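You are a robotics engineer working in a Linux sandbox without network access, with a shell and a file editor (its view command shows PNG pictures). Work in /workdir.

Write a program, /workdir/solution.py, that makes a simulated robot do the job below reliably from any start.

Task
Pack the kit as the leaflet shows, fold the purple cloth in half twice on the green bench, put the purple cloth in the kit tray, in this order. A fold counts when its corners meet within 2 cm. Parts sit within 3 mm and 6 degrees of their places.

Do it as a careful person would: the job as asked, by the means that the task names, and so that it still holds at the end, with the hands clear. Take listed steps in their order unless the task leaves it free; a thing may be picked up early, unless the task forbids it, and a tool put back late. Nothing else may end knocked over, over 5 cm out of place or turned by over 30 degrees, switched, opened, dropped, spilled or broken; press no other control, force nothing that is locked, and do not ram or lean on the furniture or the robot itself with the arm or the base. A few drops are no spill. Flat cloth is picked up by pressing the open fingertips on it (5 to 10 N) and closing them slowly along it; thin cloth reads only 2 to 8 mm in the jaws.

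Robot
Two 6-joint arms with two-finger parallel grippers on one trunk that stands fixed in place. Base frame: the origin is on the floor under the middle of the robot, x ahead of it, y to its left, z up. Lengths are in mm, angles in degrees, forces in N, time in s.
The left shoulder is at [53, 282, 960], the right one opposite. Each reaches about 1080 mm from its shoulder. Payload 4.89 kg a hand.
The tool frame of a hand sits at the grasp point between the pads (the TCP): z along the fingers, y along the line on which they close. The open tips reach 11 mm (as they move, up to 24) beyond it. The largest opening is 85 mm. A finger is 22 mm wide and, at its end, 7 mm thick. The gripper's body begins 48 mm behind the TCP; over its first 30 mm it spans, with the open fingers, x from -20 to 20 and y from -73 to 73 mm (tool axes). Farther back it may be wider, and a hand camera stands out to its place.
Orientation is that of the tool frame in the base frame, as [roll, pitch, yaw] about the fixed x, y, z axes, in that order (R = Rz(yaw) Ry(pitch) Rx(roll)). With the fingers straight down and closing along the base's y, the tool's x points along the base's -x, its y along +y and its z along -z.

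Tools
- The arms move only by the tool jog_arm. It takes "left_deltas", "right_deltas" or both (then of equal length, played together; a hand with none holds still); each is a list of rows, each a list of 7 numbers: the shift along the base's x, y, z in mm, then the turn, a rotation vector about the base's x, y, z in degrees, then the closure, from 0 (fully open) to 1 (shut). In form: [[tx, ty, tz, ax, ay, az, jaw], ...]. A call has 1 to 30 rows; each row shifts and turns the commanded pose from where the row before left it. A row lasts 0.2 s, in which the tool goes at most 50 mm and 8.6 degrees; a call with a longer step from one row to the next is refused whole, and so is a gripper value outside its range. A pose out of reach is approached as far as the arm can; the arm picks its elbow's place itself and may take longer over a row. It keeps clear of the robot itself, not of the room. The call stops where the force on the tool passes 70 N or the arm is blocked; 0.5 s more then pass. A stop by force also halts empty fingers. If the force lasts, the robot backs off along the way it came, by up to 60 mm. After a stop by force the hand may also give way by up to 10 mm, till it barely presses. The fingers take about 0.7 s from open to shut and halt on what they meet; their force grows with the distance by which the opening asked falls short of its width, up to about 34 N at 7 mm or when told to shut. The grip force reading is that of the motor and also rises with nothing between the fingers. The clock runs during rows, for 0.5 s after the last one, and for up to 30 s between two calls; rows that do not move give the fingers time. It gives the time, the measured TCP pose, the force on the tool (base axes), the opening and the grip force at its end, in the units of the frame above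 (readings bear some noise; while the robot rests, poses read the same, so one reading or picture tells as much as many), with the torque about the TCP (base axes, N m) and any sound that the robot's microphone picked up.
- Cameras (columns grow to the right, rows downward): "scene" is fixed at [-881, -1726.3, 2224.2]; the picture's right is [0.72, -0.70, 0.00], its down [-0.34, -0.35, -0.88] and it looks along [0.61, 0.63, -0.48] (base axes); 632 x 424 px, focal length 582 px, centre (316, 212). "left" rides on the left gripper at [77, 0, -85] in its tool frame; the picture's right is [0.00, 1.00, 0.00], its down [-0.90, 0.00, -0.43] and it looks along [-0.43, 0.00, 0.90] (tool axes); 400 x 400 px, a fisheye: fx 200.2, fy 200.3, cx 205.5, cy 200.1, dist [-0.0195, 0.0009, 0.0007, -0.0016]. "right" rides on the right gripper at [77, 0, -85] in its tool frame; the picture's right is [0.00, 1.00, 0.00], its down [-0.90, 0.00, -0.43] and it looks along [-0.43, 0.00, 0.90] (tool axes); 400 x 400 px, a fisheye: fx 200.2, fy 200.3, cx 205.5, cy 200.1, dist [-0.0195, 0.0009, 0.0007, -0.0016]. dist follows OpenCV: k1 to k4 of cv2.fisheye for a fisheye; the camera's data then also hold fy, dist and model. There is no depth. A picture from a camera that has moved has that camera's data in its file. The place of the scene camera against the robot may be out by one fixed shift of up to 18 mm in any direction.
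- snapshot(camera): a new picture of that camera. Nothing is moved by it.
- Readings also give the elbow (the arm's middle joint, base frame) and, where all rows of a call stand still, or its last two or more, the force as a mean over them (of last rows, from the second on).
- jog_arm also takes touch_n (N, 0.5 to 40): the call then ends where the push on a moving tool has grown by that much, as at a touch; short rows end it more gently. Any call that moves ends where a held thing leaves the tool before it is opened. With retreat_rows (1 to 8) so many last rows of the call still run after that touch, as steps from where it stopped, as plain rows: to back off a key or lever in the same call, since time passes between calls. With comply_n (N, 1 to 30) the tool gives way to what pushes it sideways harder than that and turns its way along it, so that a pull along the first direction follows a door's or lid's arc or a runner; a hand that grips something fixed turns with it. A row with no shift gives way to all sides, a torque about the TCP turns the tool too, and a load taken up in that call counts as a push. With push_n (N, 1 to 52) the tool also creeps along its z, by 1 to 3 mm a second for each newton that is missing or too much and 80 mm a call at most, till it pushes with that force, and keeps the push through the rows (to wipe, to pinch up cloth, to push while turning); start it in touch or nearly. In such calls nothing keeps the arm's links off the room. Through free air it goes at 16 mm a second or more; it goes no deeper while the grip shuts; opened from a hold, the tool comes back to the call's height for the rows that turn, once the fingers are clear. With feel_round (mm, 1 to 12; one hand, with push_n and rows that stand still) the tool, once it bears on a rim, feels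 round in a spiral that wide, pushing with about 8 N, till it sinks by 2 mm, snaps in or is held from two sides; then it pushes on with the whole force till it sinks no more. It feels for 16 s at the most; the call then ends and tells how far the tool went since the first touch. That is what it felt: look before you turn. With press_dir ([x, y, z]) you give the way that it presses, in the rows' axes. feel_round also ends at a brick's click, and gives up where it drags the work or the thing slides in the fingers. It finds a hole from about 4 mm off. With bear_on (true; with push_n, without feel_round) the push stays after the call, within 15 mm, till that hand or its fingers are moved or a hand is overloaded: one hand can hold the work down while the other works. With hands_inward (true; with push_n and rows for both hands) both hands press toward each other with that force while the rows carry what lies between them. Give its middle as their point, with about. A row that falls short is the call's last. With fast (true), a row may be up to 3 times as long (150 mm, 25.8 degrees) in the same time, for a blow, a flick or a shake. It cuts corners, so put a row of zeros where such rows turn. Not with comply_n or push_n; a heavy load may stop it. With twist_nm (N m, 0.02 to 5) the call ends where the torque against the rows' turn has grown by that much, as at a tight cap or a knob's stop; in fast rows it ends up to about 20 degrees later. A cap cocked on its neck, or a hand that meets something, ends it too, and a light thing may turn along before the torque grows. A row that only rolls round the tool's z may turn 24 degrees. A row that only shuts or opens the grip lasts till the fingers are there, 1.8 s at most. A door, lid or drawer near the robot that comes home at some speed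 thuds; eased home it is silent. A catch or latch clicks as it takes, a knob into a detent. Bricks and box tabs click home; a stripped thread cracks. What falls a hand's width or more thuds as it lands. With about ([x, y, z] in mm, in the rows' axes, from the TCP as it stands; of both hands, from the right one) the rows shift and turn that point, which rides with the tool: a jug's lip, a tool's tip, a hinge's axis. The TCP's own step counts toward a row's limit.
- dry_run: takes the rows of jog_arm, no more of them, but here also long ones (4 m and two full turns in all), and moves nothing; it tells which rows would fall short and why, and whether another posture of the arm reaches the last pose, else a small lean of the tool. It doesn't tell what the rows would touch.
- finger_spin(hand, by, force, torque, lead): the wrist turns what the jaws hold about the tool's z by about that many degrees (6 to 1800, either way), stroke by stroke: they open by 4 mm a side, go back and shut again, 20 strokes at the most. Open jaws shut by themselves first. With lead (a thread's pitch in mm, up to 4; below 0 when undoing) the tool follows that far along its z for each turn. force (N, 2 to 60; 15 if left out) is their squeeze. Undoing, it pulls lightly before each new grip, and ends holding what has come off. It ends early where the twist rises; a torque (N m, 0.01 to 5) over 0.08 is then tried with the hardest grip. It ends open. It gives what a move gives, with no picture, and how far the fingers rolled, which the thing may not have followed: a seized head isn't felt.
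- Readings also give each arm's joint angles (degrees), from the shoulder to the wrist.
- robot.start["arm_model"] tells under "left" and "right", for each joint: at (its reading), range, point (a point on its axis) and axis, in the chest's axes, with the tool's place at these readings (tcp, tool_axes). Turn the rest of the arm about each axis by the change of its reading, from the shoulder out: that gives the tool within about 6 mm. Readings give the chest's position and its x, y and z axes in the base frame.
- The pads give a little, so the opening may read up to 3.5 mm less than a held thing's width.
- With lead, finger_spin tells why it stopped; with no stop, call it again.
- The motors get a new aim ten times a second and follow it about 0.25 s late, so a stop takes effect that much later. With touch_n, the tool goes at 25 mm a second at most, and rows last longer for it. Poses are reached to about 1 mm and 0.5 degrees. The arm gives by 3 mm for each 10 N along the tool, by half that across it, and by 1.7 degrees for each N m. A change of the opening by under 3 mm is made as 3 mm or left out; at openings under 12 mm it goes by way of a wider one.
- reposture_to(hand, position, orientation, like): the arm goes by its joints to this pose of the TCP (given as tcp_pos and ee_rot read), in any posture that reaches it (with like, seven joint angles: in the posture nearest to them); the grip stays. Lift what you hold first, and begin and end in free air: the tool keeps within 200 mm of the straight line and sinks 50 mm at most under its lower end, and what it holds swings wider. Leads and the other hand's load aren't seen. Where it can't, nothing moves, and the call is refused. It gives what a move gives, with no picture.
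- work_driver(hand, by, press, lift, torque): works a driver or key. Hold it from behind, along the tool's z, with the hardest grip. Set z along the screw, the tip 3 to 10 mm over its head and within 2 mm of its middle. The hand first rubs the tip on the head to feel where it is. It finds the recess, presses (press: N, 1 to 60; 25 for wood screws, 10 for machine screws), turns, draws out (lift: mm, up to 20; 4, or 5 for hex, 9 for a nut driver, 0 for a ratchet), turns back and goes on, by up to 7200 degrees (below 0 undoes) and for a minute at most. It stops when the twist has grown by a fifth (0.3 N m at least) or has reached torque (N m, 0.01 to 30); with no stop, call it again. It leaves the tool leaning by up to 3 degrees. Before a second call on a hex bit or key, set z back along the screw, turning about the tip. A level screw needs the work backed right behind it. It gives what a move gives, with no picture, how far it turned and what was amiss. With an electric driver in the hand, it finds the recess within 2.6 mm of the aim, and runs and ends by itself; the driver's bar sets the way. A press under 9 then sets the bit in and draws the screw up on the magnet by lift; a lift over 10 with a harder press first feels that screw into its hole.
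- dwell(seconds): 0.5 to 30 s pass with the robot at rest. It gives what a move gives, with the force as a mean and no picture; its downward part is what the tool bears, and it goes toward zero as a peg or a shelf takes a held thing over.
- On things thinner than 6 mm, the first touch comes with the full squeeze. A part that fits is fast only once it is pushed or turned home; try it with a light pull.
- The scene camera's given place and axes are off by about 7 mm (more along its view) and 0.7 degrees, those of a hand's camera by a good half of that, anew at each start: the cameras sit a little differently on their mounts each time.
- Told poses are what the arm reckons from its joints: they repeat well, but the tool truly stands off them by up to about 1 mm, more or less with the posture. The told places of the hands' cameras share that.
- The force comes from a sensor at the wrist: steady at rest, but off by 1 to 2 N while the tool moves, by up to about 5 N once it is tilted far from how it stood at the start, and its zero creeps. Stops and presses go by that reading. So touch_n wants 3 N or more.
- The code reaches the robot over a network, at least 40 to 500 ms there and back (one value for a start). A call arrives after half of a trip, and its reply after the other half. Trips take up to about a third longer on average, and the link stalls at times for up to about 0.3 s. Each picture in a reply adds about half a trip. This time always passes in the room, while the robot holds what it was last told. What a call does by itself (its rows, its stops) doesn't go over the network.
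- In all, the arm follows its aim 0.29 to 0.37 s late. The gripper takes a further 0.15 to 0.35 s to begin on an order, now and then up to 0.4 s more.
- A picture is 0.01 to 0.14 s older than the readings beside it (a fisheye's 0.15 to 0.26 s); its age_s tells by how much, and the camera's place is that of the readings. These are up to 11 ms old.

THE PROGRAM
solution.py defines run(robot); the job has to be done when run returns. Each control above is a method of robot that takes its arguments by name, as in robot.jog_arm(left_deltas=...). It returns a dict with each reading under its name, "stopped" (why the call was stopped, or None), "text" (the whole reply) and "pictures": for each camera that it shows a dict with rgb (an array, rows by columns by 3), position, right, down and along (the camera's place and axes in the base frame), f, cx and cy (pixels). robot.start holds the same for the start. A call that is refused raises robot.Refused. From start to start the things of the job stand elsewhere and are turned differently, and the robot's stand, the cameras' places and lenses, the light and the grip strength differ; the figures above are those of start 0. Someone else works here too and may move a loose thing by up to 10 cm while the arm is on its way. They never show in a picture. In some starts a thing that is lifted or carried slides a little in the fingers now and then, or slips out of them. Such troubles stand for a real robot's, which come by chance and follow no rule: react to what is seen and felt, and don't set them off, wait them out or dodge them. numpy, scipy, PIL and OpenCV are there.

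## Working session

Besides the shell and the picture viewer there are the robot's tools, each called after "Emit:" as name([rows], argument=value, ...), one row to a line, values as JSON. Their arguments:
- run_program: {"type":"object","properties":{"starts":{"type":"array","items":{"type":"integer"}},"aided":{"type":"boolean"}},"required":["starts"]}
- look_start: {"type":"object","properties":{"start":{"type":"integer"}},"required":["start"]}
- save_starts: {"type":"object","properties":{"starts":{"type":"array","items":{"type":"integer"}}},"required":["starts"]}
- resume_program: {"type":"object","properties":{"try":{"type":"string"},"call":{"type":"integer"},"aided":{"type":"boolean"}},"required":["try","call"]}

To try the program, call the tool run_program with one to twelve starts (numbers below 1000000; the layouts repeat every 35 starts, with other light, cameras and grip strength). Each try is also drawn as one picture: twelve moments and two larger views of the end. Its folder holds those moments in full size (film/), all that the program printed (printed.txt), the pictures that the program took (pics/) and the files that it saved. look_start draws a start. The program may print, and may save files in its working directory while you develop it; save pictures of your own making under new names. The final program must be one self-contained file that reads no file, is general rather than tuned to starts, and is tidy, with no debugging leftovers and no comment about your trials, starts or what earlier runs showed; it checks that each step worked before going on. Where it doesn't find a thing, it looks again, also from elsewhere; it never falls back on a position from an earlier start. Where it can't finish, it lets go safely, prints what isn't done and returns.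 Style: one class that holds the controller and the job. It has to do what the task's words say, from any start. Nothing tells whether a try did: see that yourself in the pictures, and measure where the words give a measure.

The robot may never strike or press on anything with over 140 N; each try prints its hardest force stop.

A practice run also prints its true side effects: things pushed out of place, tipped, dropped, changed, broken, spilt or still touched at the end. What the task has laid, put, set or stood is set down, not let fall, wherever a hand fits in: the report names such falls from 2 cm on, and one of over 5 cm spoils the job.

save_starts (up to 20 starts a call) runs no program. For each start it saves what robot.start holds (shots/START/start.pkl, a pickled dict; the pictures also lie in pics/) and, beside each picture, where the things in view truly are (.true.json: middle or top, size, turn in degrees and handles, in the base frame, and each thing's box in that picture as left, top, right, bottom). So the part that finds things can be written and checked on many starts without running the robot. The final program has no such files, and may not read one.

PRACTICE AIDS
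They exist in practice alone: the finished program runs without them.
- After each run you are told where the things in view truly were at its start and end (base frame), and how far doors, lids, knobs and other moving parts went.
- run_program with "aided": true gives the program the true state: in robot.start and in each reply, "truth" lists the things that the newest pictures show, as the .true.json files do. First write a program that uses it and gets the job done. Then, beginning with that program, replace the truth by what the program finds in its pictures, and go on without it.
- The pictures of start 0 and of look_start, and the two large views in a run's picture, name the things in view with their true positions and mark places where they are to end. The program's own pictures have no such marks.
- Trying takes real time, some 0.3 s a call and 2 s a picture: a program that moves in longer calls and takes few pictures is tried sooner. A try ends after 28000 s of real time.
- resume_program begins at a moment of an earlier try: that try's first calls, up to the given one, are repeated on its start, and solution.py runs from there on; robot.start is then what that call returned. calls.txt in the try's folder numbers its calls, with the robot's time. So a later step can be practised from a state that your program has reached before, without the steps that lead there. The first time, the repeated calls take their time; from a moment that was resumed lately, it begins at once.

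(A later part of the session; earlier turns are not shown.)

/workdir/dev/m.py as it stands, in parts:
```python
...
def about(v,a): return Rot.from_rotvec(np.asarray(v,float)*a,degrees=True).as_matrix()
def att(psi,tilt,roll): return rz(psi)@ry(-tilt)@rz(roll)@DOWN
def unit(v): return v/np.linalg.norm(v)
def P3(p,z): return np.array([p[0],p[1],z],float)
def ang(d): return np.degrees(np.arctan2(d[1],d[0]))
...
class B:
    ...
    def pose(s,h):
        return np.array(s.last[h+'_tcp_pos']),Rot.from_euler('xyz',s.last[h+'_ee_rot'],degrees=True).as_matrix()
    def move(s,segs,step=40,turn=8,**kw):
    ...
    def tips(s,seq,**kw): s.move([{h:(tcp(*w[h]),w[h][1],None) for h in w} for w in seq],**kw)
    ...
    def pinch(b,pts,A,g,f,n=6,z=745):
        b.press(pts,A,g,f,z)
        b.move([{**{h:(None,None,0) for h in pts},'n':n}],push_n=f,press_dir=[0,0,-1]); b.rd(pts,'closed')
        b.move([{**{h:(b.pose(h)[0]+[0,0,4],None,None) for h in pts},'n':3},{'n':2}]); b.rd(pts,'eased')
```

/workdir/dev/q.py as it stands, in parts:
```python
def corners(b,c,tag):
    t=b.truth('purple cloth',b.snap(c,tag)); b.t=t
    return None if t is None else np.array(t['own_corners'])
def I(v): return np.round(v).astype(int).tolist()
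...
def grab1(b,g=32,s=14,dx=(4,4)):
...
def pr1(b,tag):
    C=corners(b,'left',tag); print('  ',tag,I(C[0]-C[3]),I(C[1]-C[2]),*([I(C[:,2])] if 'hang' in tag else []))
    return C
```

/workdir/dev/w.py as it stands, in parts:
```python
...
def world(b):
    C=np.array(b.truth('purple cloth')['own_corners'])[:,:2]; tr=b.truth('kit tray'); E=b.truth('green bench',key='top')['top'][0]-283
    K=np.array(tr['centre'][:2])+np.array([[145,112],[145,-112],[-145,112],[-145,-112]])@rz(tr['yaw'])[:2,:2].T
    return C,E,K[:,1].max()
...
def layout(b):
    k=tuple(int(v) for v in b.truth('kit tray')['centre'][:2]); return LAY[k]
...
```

Emit:
run_program(starts=[16,21,22,10,14,15], aided=true)

```text
start 16: the program ran to its end; ended at 117 s after 57 calls; force stops 0; side effects: work cloth is still touched; picture: runs/025_start16/film.png
truly, at the start (base frame, mm): kit tray middle [771.0, 57.0, 769.0], turned -93.0 degrees; short black spool middle [679.0, -389.0, 766.0], turned -165.0 degrees; short red spool middle [847.0, -363.0, 766.0], turned -14.0 degrees; short teal spool middle [888.0, -219.0, 766.0], turned 130.0 degrees; short purple spool middle [709.0, -250.0, 766.0], turned -6.0 degrees; short white spool middle [763.0, -189.0, 766.0], turned 174.0 degrees; yellow bead tube middle [875.0, -96.0, 768.0], turned 176.0 degrees; pink bead tube middle [765.0, -124.0, 768.0], turned -41.0 degrees; blue bead tube middle [656.0, -328.0, 768.0], turned 0.0 degrees; orange bead tube middle [819.0, -274.0, 768.0], turned 81.0 degrees; green bead tube middle [653.0, -129.0, 768.0], turned 29.0 degrees; purple cloth middle [777.0, 360.0, 741.0], its own corners [[657.0, 514.0, 741.0], [624.0, 256.0, 741.0], [884.0, 216.0, 741.0], [917.0, 471.0,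 741.0]], 100% lying open; green bench top [875.0, 260.0, 740.0], turned -90.0 degrees; kit tray top [712.0, 60.0, 745.0], turned -93.0 degrees; class kit leaflet middle [1053.0, -100.0, 873.0], turned -90.0 degrees
truly, at the end (base frame, mm): kit tray middle [771.0, 57.0, 769.0], turned -93.0 degrees; short black spool middle [679.0, -389.0, 766.0], turned -165.0 degrees; short red spool middle [847.0, -363.0, 766.0], turned -14.0 degrees; short teal spool middle [888.0, -219.0, 766.0], turned 130.0 degrees; short purple spool middle [709.0, -250.0, 766.0], turned -6.0 degrees; short white spool middle [763.0, -189.0, 766.0], turned 174.0 degrees; yellow bead tube middle [875.0, -96.0, 768.0], turned 176.0 degrees; pink bead tube middle [765.0, -124.0, 768.0], turned -41.0 degrees; blue bead tube middle [656.0, -328.0, 768.0], turned 0.0 degrees; orange bead tube middle [819.0, -274.0, 768.0], turned 81.0 degrees; green bead tube middle [653.0, -129.0, 768.0], turned 29.0 degrees; purple cloth middle [689.0, 350.0, 745.0], its own corners [[756.0, 493.0, 741.0], [765.0, 233.0, 743.0], [735.0, 217.0, 741.0], [748.0, 473.0, 742.0]], 52% lying open; green bench top [875.0, 260.0, 740.0], turned -90.0 degrees; kit tray top [712.0, 60.0, 745.0], turned -93.0 degrees
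lean 20 bite [11, 27] [-118, -128, 101, 107] [1.7, 1.7]
   hang [-16, 21, -12] [-27, 15, -30] [764, 754, 784, 776]
   lay0 [10, 19, -1] [26, 12, 2]
   lay1 [11, 18, -1] [23, 13, 2]
   lay2 [9, 19, -1] [20, 15, 2]
   lay3 [6, 18, -1] [22, 16, 2]
   lay4 [6, 19, -1] [25, 16, 2]
   lay5 [4, 19, -1] [26, 17, 2]
   lay6 [8, 18, -1] [25, 15, 2]
   lay7 [9, 19, -1] [22, 15, 2]
   lay8 [8, 20, -1] [30, 16, 2]

start 21: the program ran to its end; ended at 130 s after 57 calls; force stops 0; side effects: work cloth is still touched; picture: runs/025_start21/film.png
truly, at the start (base frame, mm): kit tray middle [772.0, 56.0, 769.0], turned -94.0 degrees; short black spool middle [687.0, -272.0, 766.0], turned 71.0 degrees; short red spool middle [807.0, -346.0, 766.0], turned 11.0 degrees; short teal spool middle [834.0, -208.0, 766.0], turned 9.0 degrees; short purple spool middle [638.0, -180.0, 766.0], turned 80.0 degrees; short white spool middle [645.0, -344.0, 766.0], turned -116.0 degrees; yellow bead tube middle [753.0, -266.0, 768.0], turned -42.0 degrees; pink bead tube middle [795.0, -103.0, 768.0], turned -164.0 degrees; blue bead tube middle [888.0, -270.0, 768.0], turned 97.0 degrees; orange bead tube middle [848.0, -114.0, 768.0], turned 116.0 degrees; green bead tube middle [749.0, -113.0, 768.0], turned 20.0 degrees; purple cloth middle [789.0, 372.0, 741.0], its own corners [[635.0, 491.0, 741.0], [666.0, 233.0, 741.0], [929.0, 259.0, 741.0], [898.0, 516.0, 741.0]], 100% lying open; green bench top [875.0, 260.0, 740.0], turned -90.0 degrees; kit tray top [713.0, 61.0, 745.0], turned -94.0 degrees
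truly, at the end (base frame, mm): kit tray middle [772.0, 56.0, 769.0], turned -94.0 degrees; purple cloth middle [685.0, 350.0, 744.0], its own corners [[747.0, 492.0, 741.0], [758.0, 231.0, 741.0], [737.0, 219.0, 742.0], [743.0, 479.0, 742.0]], 51% lying open; green bench top [875.0, 260.0, 740.0], turned -90.0 degrees
lean 20 bite [8, 25] [-115, -127, 102, 107] [2.0, 1.6]
   hang [-17, 14, -8] [-14, 14, -23] [765, 757, 780, 773]
   lay0 [4, 13, -1] [2, 17, -9]
   lay1 [-6, 13, 0] [-15, 15, -7]
   lay2 [4, 11, -1] [-11, 12, -12]
   lay3 [3, 12, -1] [-5, 12, -7]
   lay4 [4, 12, -1] [-10, 11, -6]
   lay5 [4, 12, -1] [-9, 12, -5]
   lay6 [4, 12, -1] [-10, 12, -8]
   lay7 [4, 12, -1] [-13, 12, -8]
   lay8 [4, 13, -1] [21, 12, -1]

start 22: the program ran to its end; ended at 125 s after 57 calls; force stops 0; side effects: work cloth is still touched; picture: runs/025_start22/film.png
truly, at the start (base frame, mm): kit tray middle [789.0, 42.0, 769.0], turned -92.0 degrees; short black spool middle [701.0, -171.0, 766.0], turned -118.0 degrees; short red spool middle [790.0, -185.0, 766.0], turned -44.0 degrees; short teal spool middle [885.0, -313.0, 766.0], turned 133.0 degrees; short purple spool middle [740.0, -249.0, 766.0], turned 4.0 degrees; short white spool middle [827.0, -249.0, 766.0], turned 83.0 degrees; yellow bead tube middle [772.0, -314.0, 768.0], turned -156.0 degrees; pink bead tube middle [708.0, -324.0, 768.0], turned -134.0 degrees; blue bead tube middle [913.0, -121.0, 768.0], turned 41.0 degrees; orange bead tube middle [800.0, -116.0, 768.0], turned -177.0 degrees; green bead tube middle [888.0, -185.0, 768.0], turned -43.0 degrees; purple cloth middle [814.0, 339.0, 741.0], its own corners [[677.0, 478.0, 741.0], [675.0, 218.0, 741.0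], [938.0, 209.0, 741.0], [942.0, 468.0, 741.0]], 100% lying open; green bench top [875.0, 260.0, 740.0], turned -90.0 degrees; kit tray top [730.0, 44.0, 745.0], turned -92.0 degrees
truly, at the end (base frame, mm): kit tray middle [789.0, 42.0, 769.0], turned -92.0 degrees; short black spool middle [701.0, -171.0, 766.0], turned -118.0 degrees; short red spool middle [790.0, -185.0, 766.0], turned -44.0 degrees; short teal spool middle [885.0, -313.0, 766.0], turned 133.0 degrees; short purple spool middle [740.0, -249.0, 766.0], turned 4.0 degrees; short white spool middle [827.0, -249.0, 766.0], turned 83.0 degrees; yellow bead tube middle [772.0, -314.0, 768.0], turned -156.0 degrees; pink bead tube middle [708.0, -324.0, 768.0], turned -134.0 degrees; blue bead tube middle [913.0, -121.0, 768.0], turned 41.0 degrees; orange bead tube middle [800.0, -116.0, 768.0], turned -177.0 degrees; green bead tube middle [888.0, -185.0, 768.0], turned -43.0 degrees; purple cloth middle [671.0, 333.0, 745.0], its own corners [[721.0, 469.0, 741.0], [721.0, 210.0, 741.0], [745.0, 208.0, 741.0], [739.0, 464.0, 741.0]], 56% lying open; green bench top [875.0, 260.0, 740.0], turned -90.0 degrees; kit tray top [730.0, 44.0, 745.0], turned -92.0 degrees
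lean 14 bite [-14, -29] [-103, -100, 129, 118] [2.0, 1.6]
   hang [-36, 6, 20] [-8, -1, 24] [780, 779, 755, 760]
   lay0 [-40, 9, 0] [-32, 4, 0]
   lay1 [-7, 3, 0] [-29, 0, 0]
   lay2 [-21, 7, 0] [-27, 3, 0]
   lay3 [-18, 6, 0] [-27, 3, 0]
   lay4 [-21, 7, 0] [-27, 3, 0]
   lay5 [-21, 7, 0] [-27, 4, 0]
   lay6 [-17, 4, 0] [-24, 4, 0]
   lay7 [-19, 6, 0] [-27, 4, 0]
   lay8 [-18, 5, 0] [-24, 2, 0]

start 10: the program ran to its end; ended at 118 s after 57 calls; force stops 0; side effects: work cloth is still touched; picture: runs/025_start10/film.png
truly, at the start (base frame, mm): kit tray middle [791.0, 38.0, 769.0], turned -93.0 degrees; short black spool middle [895.0, -338.0, 766.0], turned 108.0 degrees; short red spool middle [867.0, -175.0, 766.0], turned 143.0 degrees; short teal spool middle [695.0, -344.0, 766.0], turned 77.0 degrees; short purple spool middle [648.0, -268.0, 766.0], turned 132.0 degrees; short white spool middle [841.0, -240.0, 766.0], turned 33.0 degrees; yellow bead tube middle [751.0, -342.0, 768.0], turned 59.0 degrees; pink bead tube middle [799.0, -136.0, 768.0], turned 101.0 degrees; blue bead tube middle [728.0, -138.0, 768.0], turned -158.0 degrees; orange bead tube middle [622.0, -151.0, 768.0], turned 170.0 degrees; green bead tube middle [780.0, -206.0, 768.0], turned 111.0 degrees; purple cloth middle [824.0, 363.0, 741.0], its own corners [[697.0, 511.0, 741.0], [677.0, 252.0, 741.0], [939.0, 225.0, 741.0], [960.0, 484.0, 741.0]], 100% lying open; green bench top [875.0, 260.0, 740.0], turned -90.0 degrees; kit tray top [732.0, 41.0, 745.0], turned -93.0 degrees
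truly, at the end (base frame, mm): kit tray middle [791.0, 38.0, 769.0], turned -93.0 degrees; short black spool middle [895.0, -338.0, 766.0], turned 108.0 degrees; short red spool middle [867.0, -175.0, 766.0], turned 143.0 degrees; short teal spool middle [695.0, -344.0, 766.0], turned 77.0 degrees; short purple spool middle [648.0, -268.0, 766.0], turned 132.0 degrees; short white spool middle [841.0, -240.0, 766.0], turned 33.0 degrees; yellow bead tube middle [751.0, -342.0, 768.0], turned 59.0 degrees; pink bead tube middle [799.0, -136.0, 768.0], turned 101.0 degrees; blue bead tube middle [728.0, -138.0, 768.0], turned -158.0 degrees; orange bead tube middle [622.0, -151.0, 768.0], turned 170.0 degrees; green bead tube middle [780.0, -206.0, 768.0], turned 111.0 degrees; purple cloth middle [689.0, 332.0, 745.0], its own corners [[755.0, 475.0, 741.0], [763.0, 214.0, 741.0], [736.0, 198.0, 741.0], [748.0, 457.0, 742.0]], 53% lying open; green bench top [875.0, 260.0, 740.0], turned -90.0 degrees; kit tray top [732.0, 41.0, 745.0], turned -93.0 degrees
lean 16 bite [11, 26] [-118, -127, 101, 107] [1.7, 1.7]
   hang [-16, 19, -9] [-18, 14, -30] [763, 755, 785, 772]
   lay0 [8, 17, -1] [27, 15, 0]
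   lay1 [8, 17, -1] [17, 14, 0]
   lay2 [8, 17, -1] [16, 14, 0]
   lay3 [7, 18, -1] [22, 15, 0]
   lay4 [7, 18, -1] [23, 16, 0]
   lay5 [6, 18, -1] [23, 16, 0]
   lay6 [7, 18, -1] [25, 15, 0]
   lay7 [6, 18, -1] [23, 16, 0]
   lay8 [7, 18, -1] [27, 16, 0]

start 14: the program ran to its end; ended at 118 s after 57 calls; force stops 0; side effects: work cloth is still touched; picture: runs/025_start14/film.png
truly, at the start (base frame, mm): kit tray middle [772.0, 44.0, 769.0], turned -100.0 degrees; short black spool middle [847.0, -203.0, 766.0], turned 176.0 degrees; short red spool middle [694.0, -265.0, 766.0], turned 50.0 degrees; short teal spool middle [904.0, -302.0, 766.0], turned -45.0 degrees; short purple spool middle [842.0, -143.0, 766.0], turned -133.0 degrees; short white spool middle [654.0, -327.0, 766.0], turned 8.0 degrees; yellow bead tube middle [749.0, -264.0, 768.0], turned 109.0 degrees; pink bead tube middle [798.0, -281.0, 768.0], turned -26.0 degrees; blue bead tube middle [760.0, -161.0, 768.0], turned -152.0 degrees; orange bead tube middle [675.0, -194.0, 768.0], turned 180.0 degrees; green bead tube middle [748.0, -218.0, 768.0], turned -75.0 degrees; purple cloth middle [783.0, 332.0, 741.0], its own corners [[637.0, 463.0, 741.0], [650.0, 203.0, 741.0], [914.0, 210.0, 741.0], [902.0, 470.0, 741.0]], 100% lying open; green bench top [875.0, 260.0, 740.0], turned -90.0 degrees; kit tray top [714.0, 54.0, 745.0], turned -100.0 degrees
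truly, at the end (base frame, mm): kit tray middle [772.0, 44.0, 769.0], turned -100.0 degrees; short black spool middle [847.0, -203.0, 766.0], turned 176.0 degrees; short red spool middle [694.0, -265.0, 766.0], turned 50.0 degrees; short teal spool middle [904.0, -302.0, 766.0], turned -45.0 degrees; short purple spool middle [842.0, -143.0, 766.0], turned -133.0 degrees; short white spool middle [654.0, -327.0, 766.0], turned 8.0 degrees; yellow bead tube middle [749.0, -264.0, 768.0], turned 109.0 degrees; pink bead tube middle [798.0, -281.0, 768.0], turned -26.0 degrees; blue bead tube middle [760.0, -161.0, 768.0], turned -152.0 degrees; orange bead tube middle [675.0, -194.0, 768.0], turned 180.0 degrees; green bead tube middle [748.0, -218.0, 768.0], turned -75.0 degrees; purple cloth middle [707.0, 348.0, 744.0], its own corners [[797.0, 485.0, 741.0], [796.0, 224.0, 742.0], [743.0, 224.0, 741.0], [739.0, 479.0, 742.0]], 58% lying open; green bench top [875.0, 260.0, 740.0], turned -90.0 degrees; kit tray top [714.0, 54.0, 745.0], turned -100.0 degrees
lean 26 bite [61, 51] [-140, -139, 88, 79] [1.9, 1.6]
   hang [-11, 7, -58] [-5, 2, -56] [741, 742, 798, 799]
   lay0 [57, 8, -1] [56, 2, 1]
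   lay1 [12, 7, -1] [13, 4, 1]
   lay2 [9, 6, -1] [15, 4, 1]
   lay3 [38, 3, -1] [22, -2, 1]
   lay4 [31, 2, 0] [11, -2, 0]
   lay5 [18, 5, -1] [1, -2, -1]
   lay6 [45, 5, 0] [41, 3, 1]
   lay7 [30, 9, -1] [21, -3, 0]
   lay8 [58, 6, -1] [53, 0, 1]

start 15: the program ran to its end; ended at 138 s after 57 calls; force stops 0; side effects: work cloth is still touched; picture: runs/025_start15/film.png
truly, at the start (base frame, mm): kit tray middle [786.0, 93.0, 769.0], turned -96.0 degrees; short black spool middle [821.0, -85.0, 766.0], turned -88.0 degrees; short red spool middle [838.0, -143.0, 766.0], turned -128.0 degrees; short teal spool middle [864.0, -218.0, 766.0], turned -126.0 degrees; short purple spool middle [752.0, -92.0, 766.0], turned 22.0 degrees; short white spool middle [763.0, -200.0, 766.0], turned -75.0 degrees; yellow bead tube middle [888.0, -75.0, 768.0], turned -151.0 degrees; pink bead tube middle [704.0, -178.0, 768.0], turned 28.0 degrees; blue bead tube middle [669.0, -292.0, 768.0], turned 60.0 degrees; orange bead tube middle [683.0, -82.0, 768.0], turned 161.0 degrees; green bead tube middle [795.0, -254.0, 768.0], turned 145.0 degrees; purple cloth middle [808.0, 392.0, 741.0], its own corners [[674.0, 534.0, 741.0], [666.0, 274.0, 741.0], [929.0, 259.0, 741.0], [938.0, 517.0, 741.0]], 100% lying open; green bench top [875.0, 310.0, 740.0], turned -90.0 degrees; kit tray top [727.0, 99.0, 745.0], turned -96.0 degrees; class kit leaflet middle [1053.0, -50.0, 873.0], turned -90.0 degrees
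truly, at the end (base frame, mm): kit tray middle [786.0, 93.0, 769.0], turned -96.0 degrees; short black spool middle [821.0, -85.0, 766.0], turned -88.0 degrees; short red spool middle [838.0, -143.0, 766.0], turned -128.0 degrees; short teal spool middle [864.0, -218.0, 766.0], turned -126.0 degrees; short purple spool middle [752.0, -92.0, 766.0], turned 22.0 degrees; short white spool middle [763.0, -200.0, 766.0], turned -75.0 degrees; yellow bead tube middle [888.0, -75.0, 768.0], turned -151.0 degrees; pink bead tube middle [704.0, -178.0, 768.0], turned 28.0 degrees; blue bead tube middle [669.0, -292.0, 768.0], turned 60.0 degrees; orange bead tube middle [683.0, -82.0, 768.0], turned 161.0 degrees; green bead tube middle [795.0, -254.0, 768.0], turned 145.0 degrees; purple cloth middle [694.0, 391.0, 745.0], its own corners [[773.0, 526.0, 741.0], [770.0, 266.0, 741.0], [741.0, 265.0, 741.0], [740.0, 521.0, 742.0]], 52% lying open; green bench top [875.0, 310.0, 740.0], turned -90.0 degrees; kit tray top [727.0, 99.0, 745.0], turned -96.0 degrees
lean 32 bite [36, 22] [-128, -125, 103, 91] [2.1, 1.8]
   hang [-9, 7, -35] [-8, 2, -27] [752, 756, 783, 787]
   lay0 [31, 6, -1] [26, 2, 0]
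   lay1 [15, 10, -1] [-5, -5, 0]
   lay2 [13, 11, -1] [16, 2, 0]
   lay3 [21, 8, -1] [17, 2, 0]
   lay4 [24, 9, -1] [21, 3, 0]
   lay5 [24, 9, -1] [18, 1, 0]
   lay6 [24, 9, -1] [27, 5, 0]
   lay7 [20, 8, -1] [15, 1, -1]
   lay8 [33, 5, -1] [29, 1, 0]
```

```bash
cd /workdir; cat >> dev/q.py <<'E'
def spread(C):
    D=np.linalg.norm(C[:,None]-C,axis=-1); return int(round(D.max()))
def pr2(b,tag):
    C=corners(b,'left',tag); M=C-C.mean(0); print('  ',tag,spread(C),'x',I(M[:,0]),'y',I(M[:,1]),'z',I(C[:,2]-741),b.t['lies_open'])
    return C
def fold1(b,**kw):
    w,n,d=grab1(b,**kw); _,E,wall=world(b)
    b.tips([w(-20,800,8),w(10,885,20)],step=15)
    b.tips([w(10,858,20),w(-50,836,30),w(-115,772,45),w(-135,750,45)],step=12)
    b.move([{**{h:(None,None,16) for h in H},'n':2}])
    b.move([{h:(b.pose(h)[0]+P3(-n*25,6),None,None) for h in H},{h:(b.pose(h)[0]+P3(-n*40,60),None,None) for h in H}],step=15)
    b.move([{'left':(P3([E+110,wall+145],890),att(0,0,0),85),'right':([600,-50,950],att(60,20,-180),None)}])
    return pr1(b,'f1')
def grab2(b,C,g=44,f=9,bias=0,inn=50):
    h='left'; C=C[:,:2]; d=unit(C[0]+C[3]-C[1]-C[2]); n=np.array([d[1],-d[0]]); A=att(ang(n),0,0)
    p=C.mean(0)-n*inn+d*bias
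    b.pinch({h:p},{h:A},g,f,z=746); b.tips([{h:(P3(p,760),A)}],step=15); D=corners(b,h,'bite2')[:,:2]; e=(D-p)@d
    print('   g,f,bias,inn',g,f,bias,inn,'bite2 N,F',I([e[0]+e[1],e[3]+e[2]]),I(e),b.last[h+'_finger_gap'])
    def w(x,z,l): return {h:(P3(p+n*25+d*x,z),about(P3(n,0),-l)@A)}
    return w,p,n,d,A
E
cat > dev/c16.py <<'E'
def run(robot):
    b=B(robot); k=layout(b); h='left'
    g,f,bias,inn={16:(44,9,0,30),21:(44,9,0,50),22:(44,9,0,70),10:(44,9,0,90),14:(50,7,0,30),15:(50,7,0,50),1:(50,7,0,70),6:(50,7,0,90),19:(44,9,26,50),25:(50,7,26,70)}[k]
    C=fold1(b,dx=(6.5,-2))
    w,p,n,d,A=grab2(b,C,g,f,bias,inn)
    b.tips([w(0,890,0),w(-20,890,0)],step=15); pr2(b,'hang2')
    T=[[(-20,856),(40,832)],[(-20,826)],[(-20,860),(-5,845),(-12,826)],[(-20,856),(40,832)]]
    for i,t in enumerate(T):
        x,z=t[-1]
        b.tips([w(*q,5) for q in t],step=8)
        b.tips([w(x+(z-790),790,25),w(x+(z-755),755,35)],step=12); pr2(b,f'lay{i}')
        if i<len(T)-1:
            b.tips([w(20,830,15),w(-20,890,0)],step=20); b.r.dwell(seconds=.7)
    b.move([{h:(None,None,20),'n':2}]); q=b.pose(h)[0]
    b.move([{h:(q+P3(d*25,8),None,None)},{h:(q+P3(d*35,50),None,None)}],step=15)
    b.move([{h:(P3(p+d*70+n*50,880),A,85)}]); pr2(b,'f2')
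E
cat dev/m.py dev/w.py dev/q.py dev/c16.py > solution.py
```

```text
(no output)
```

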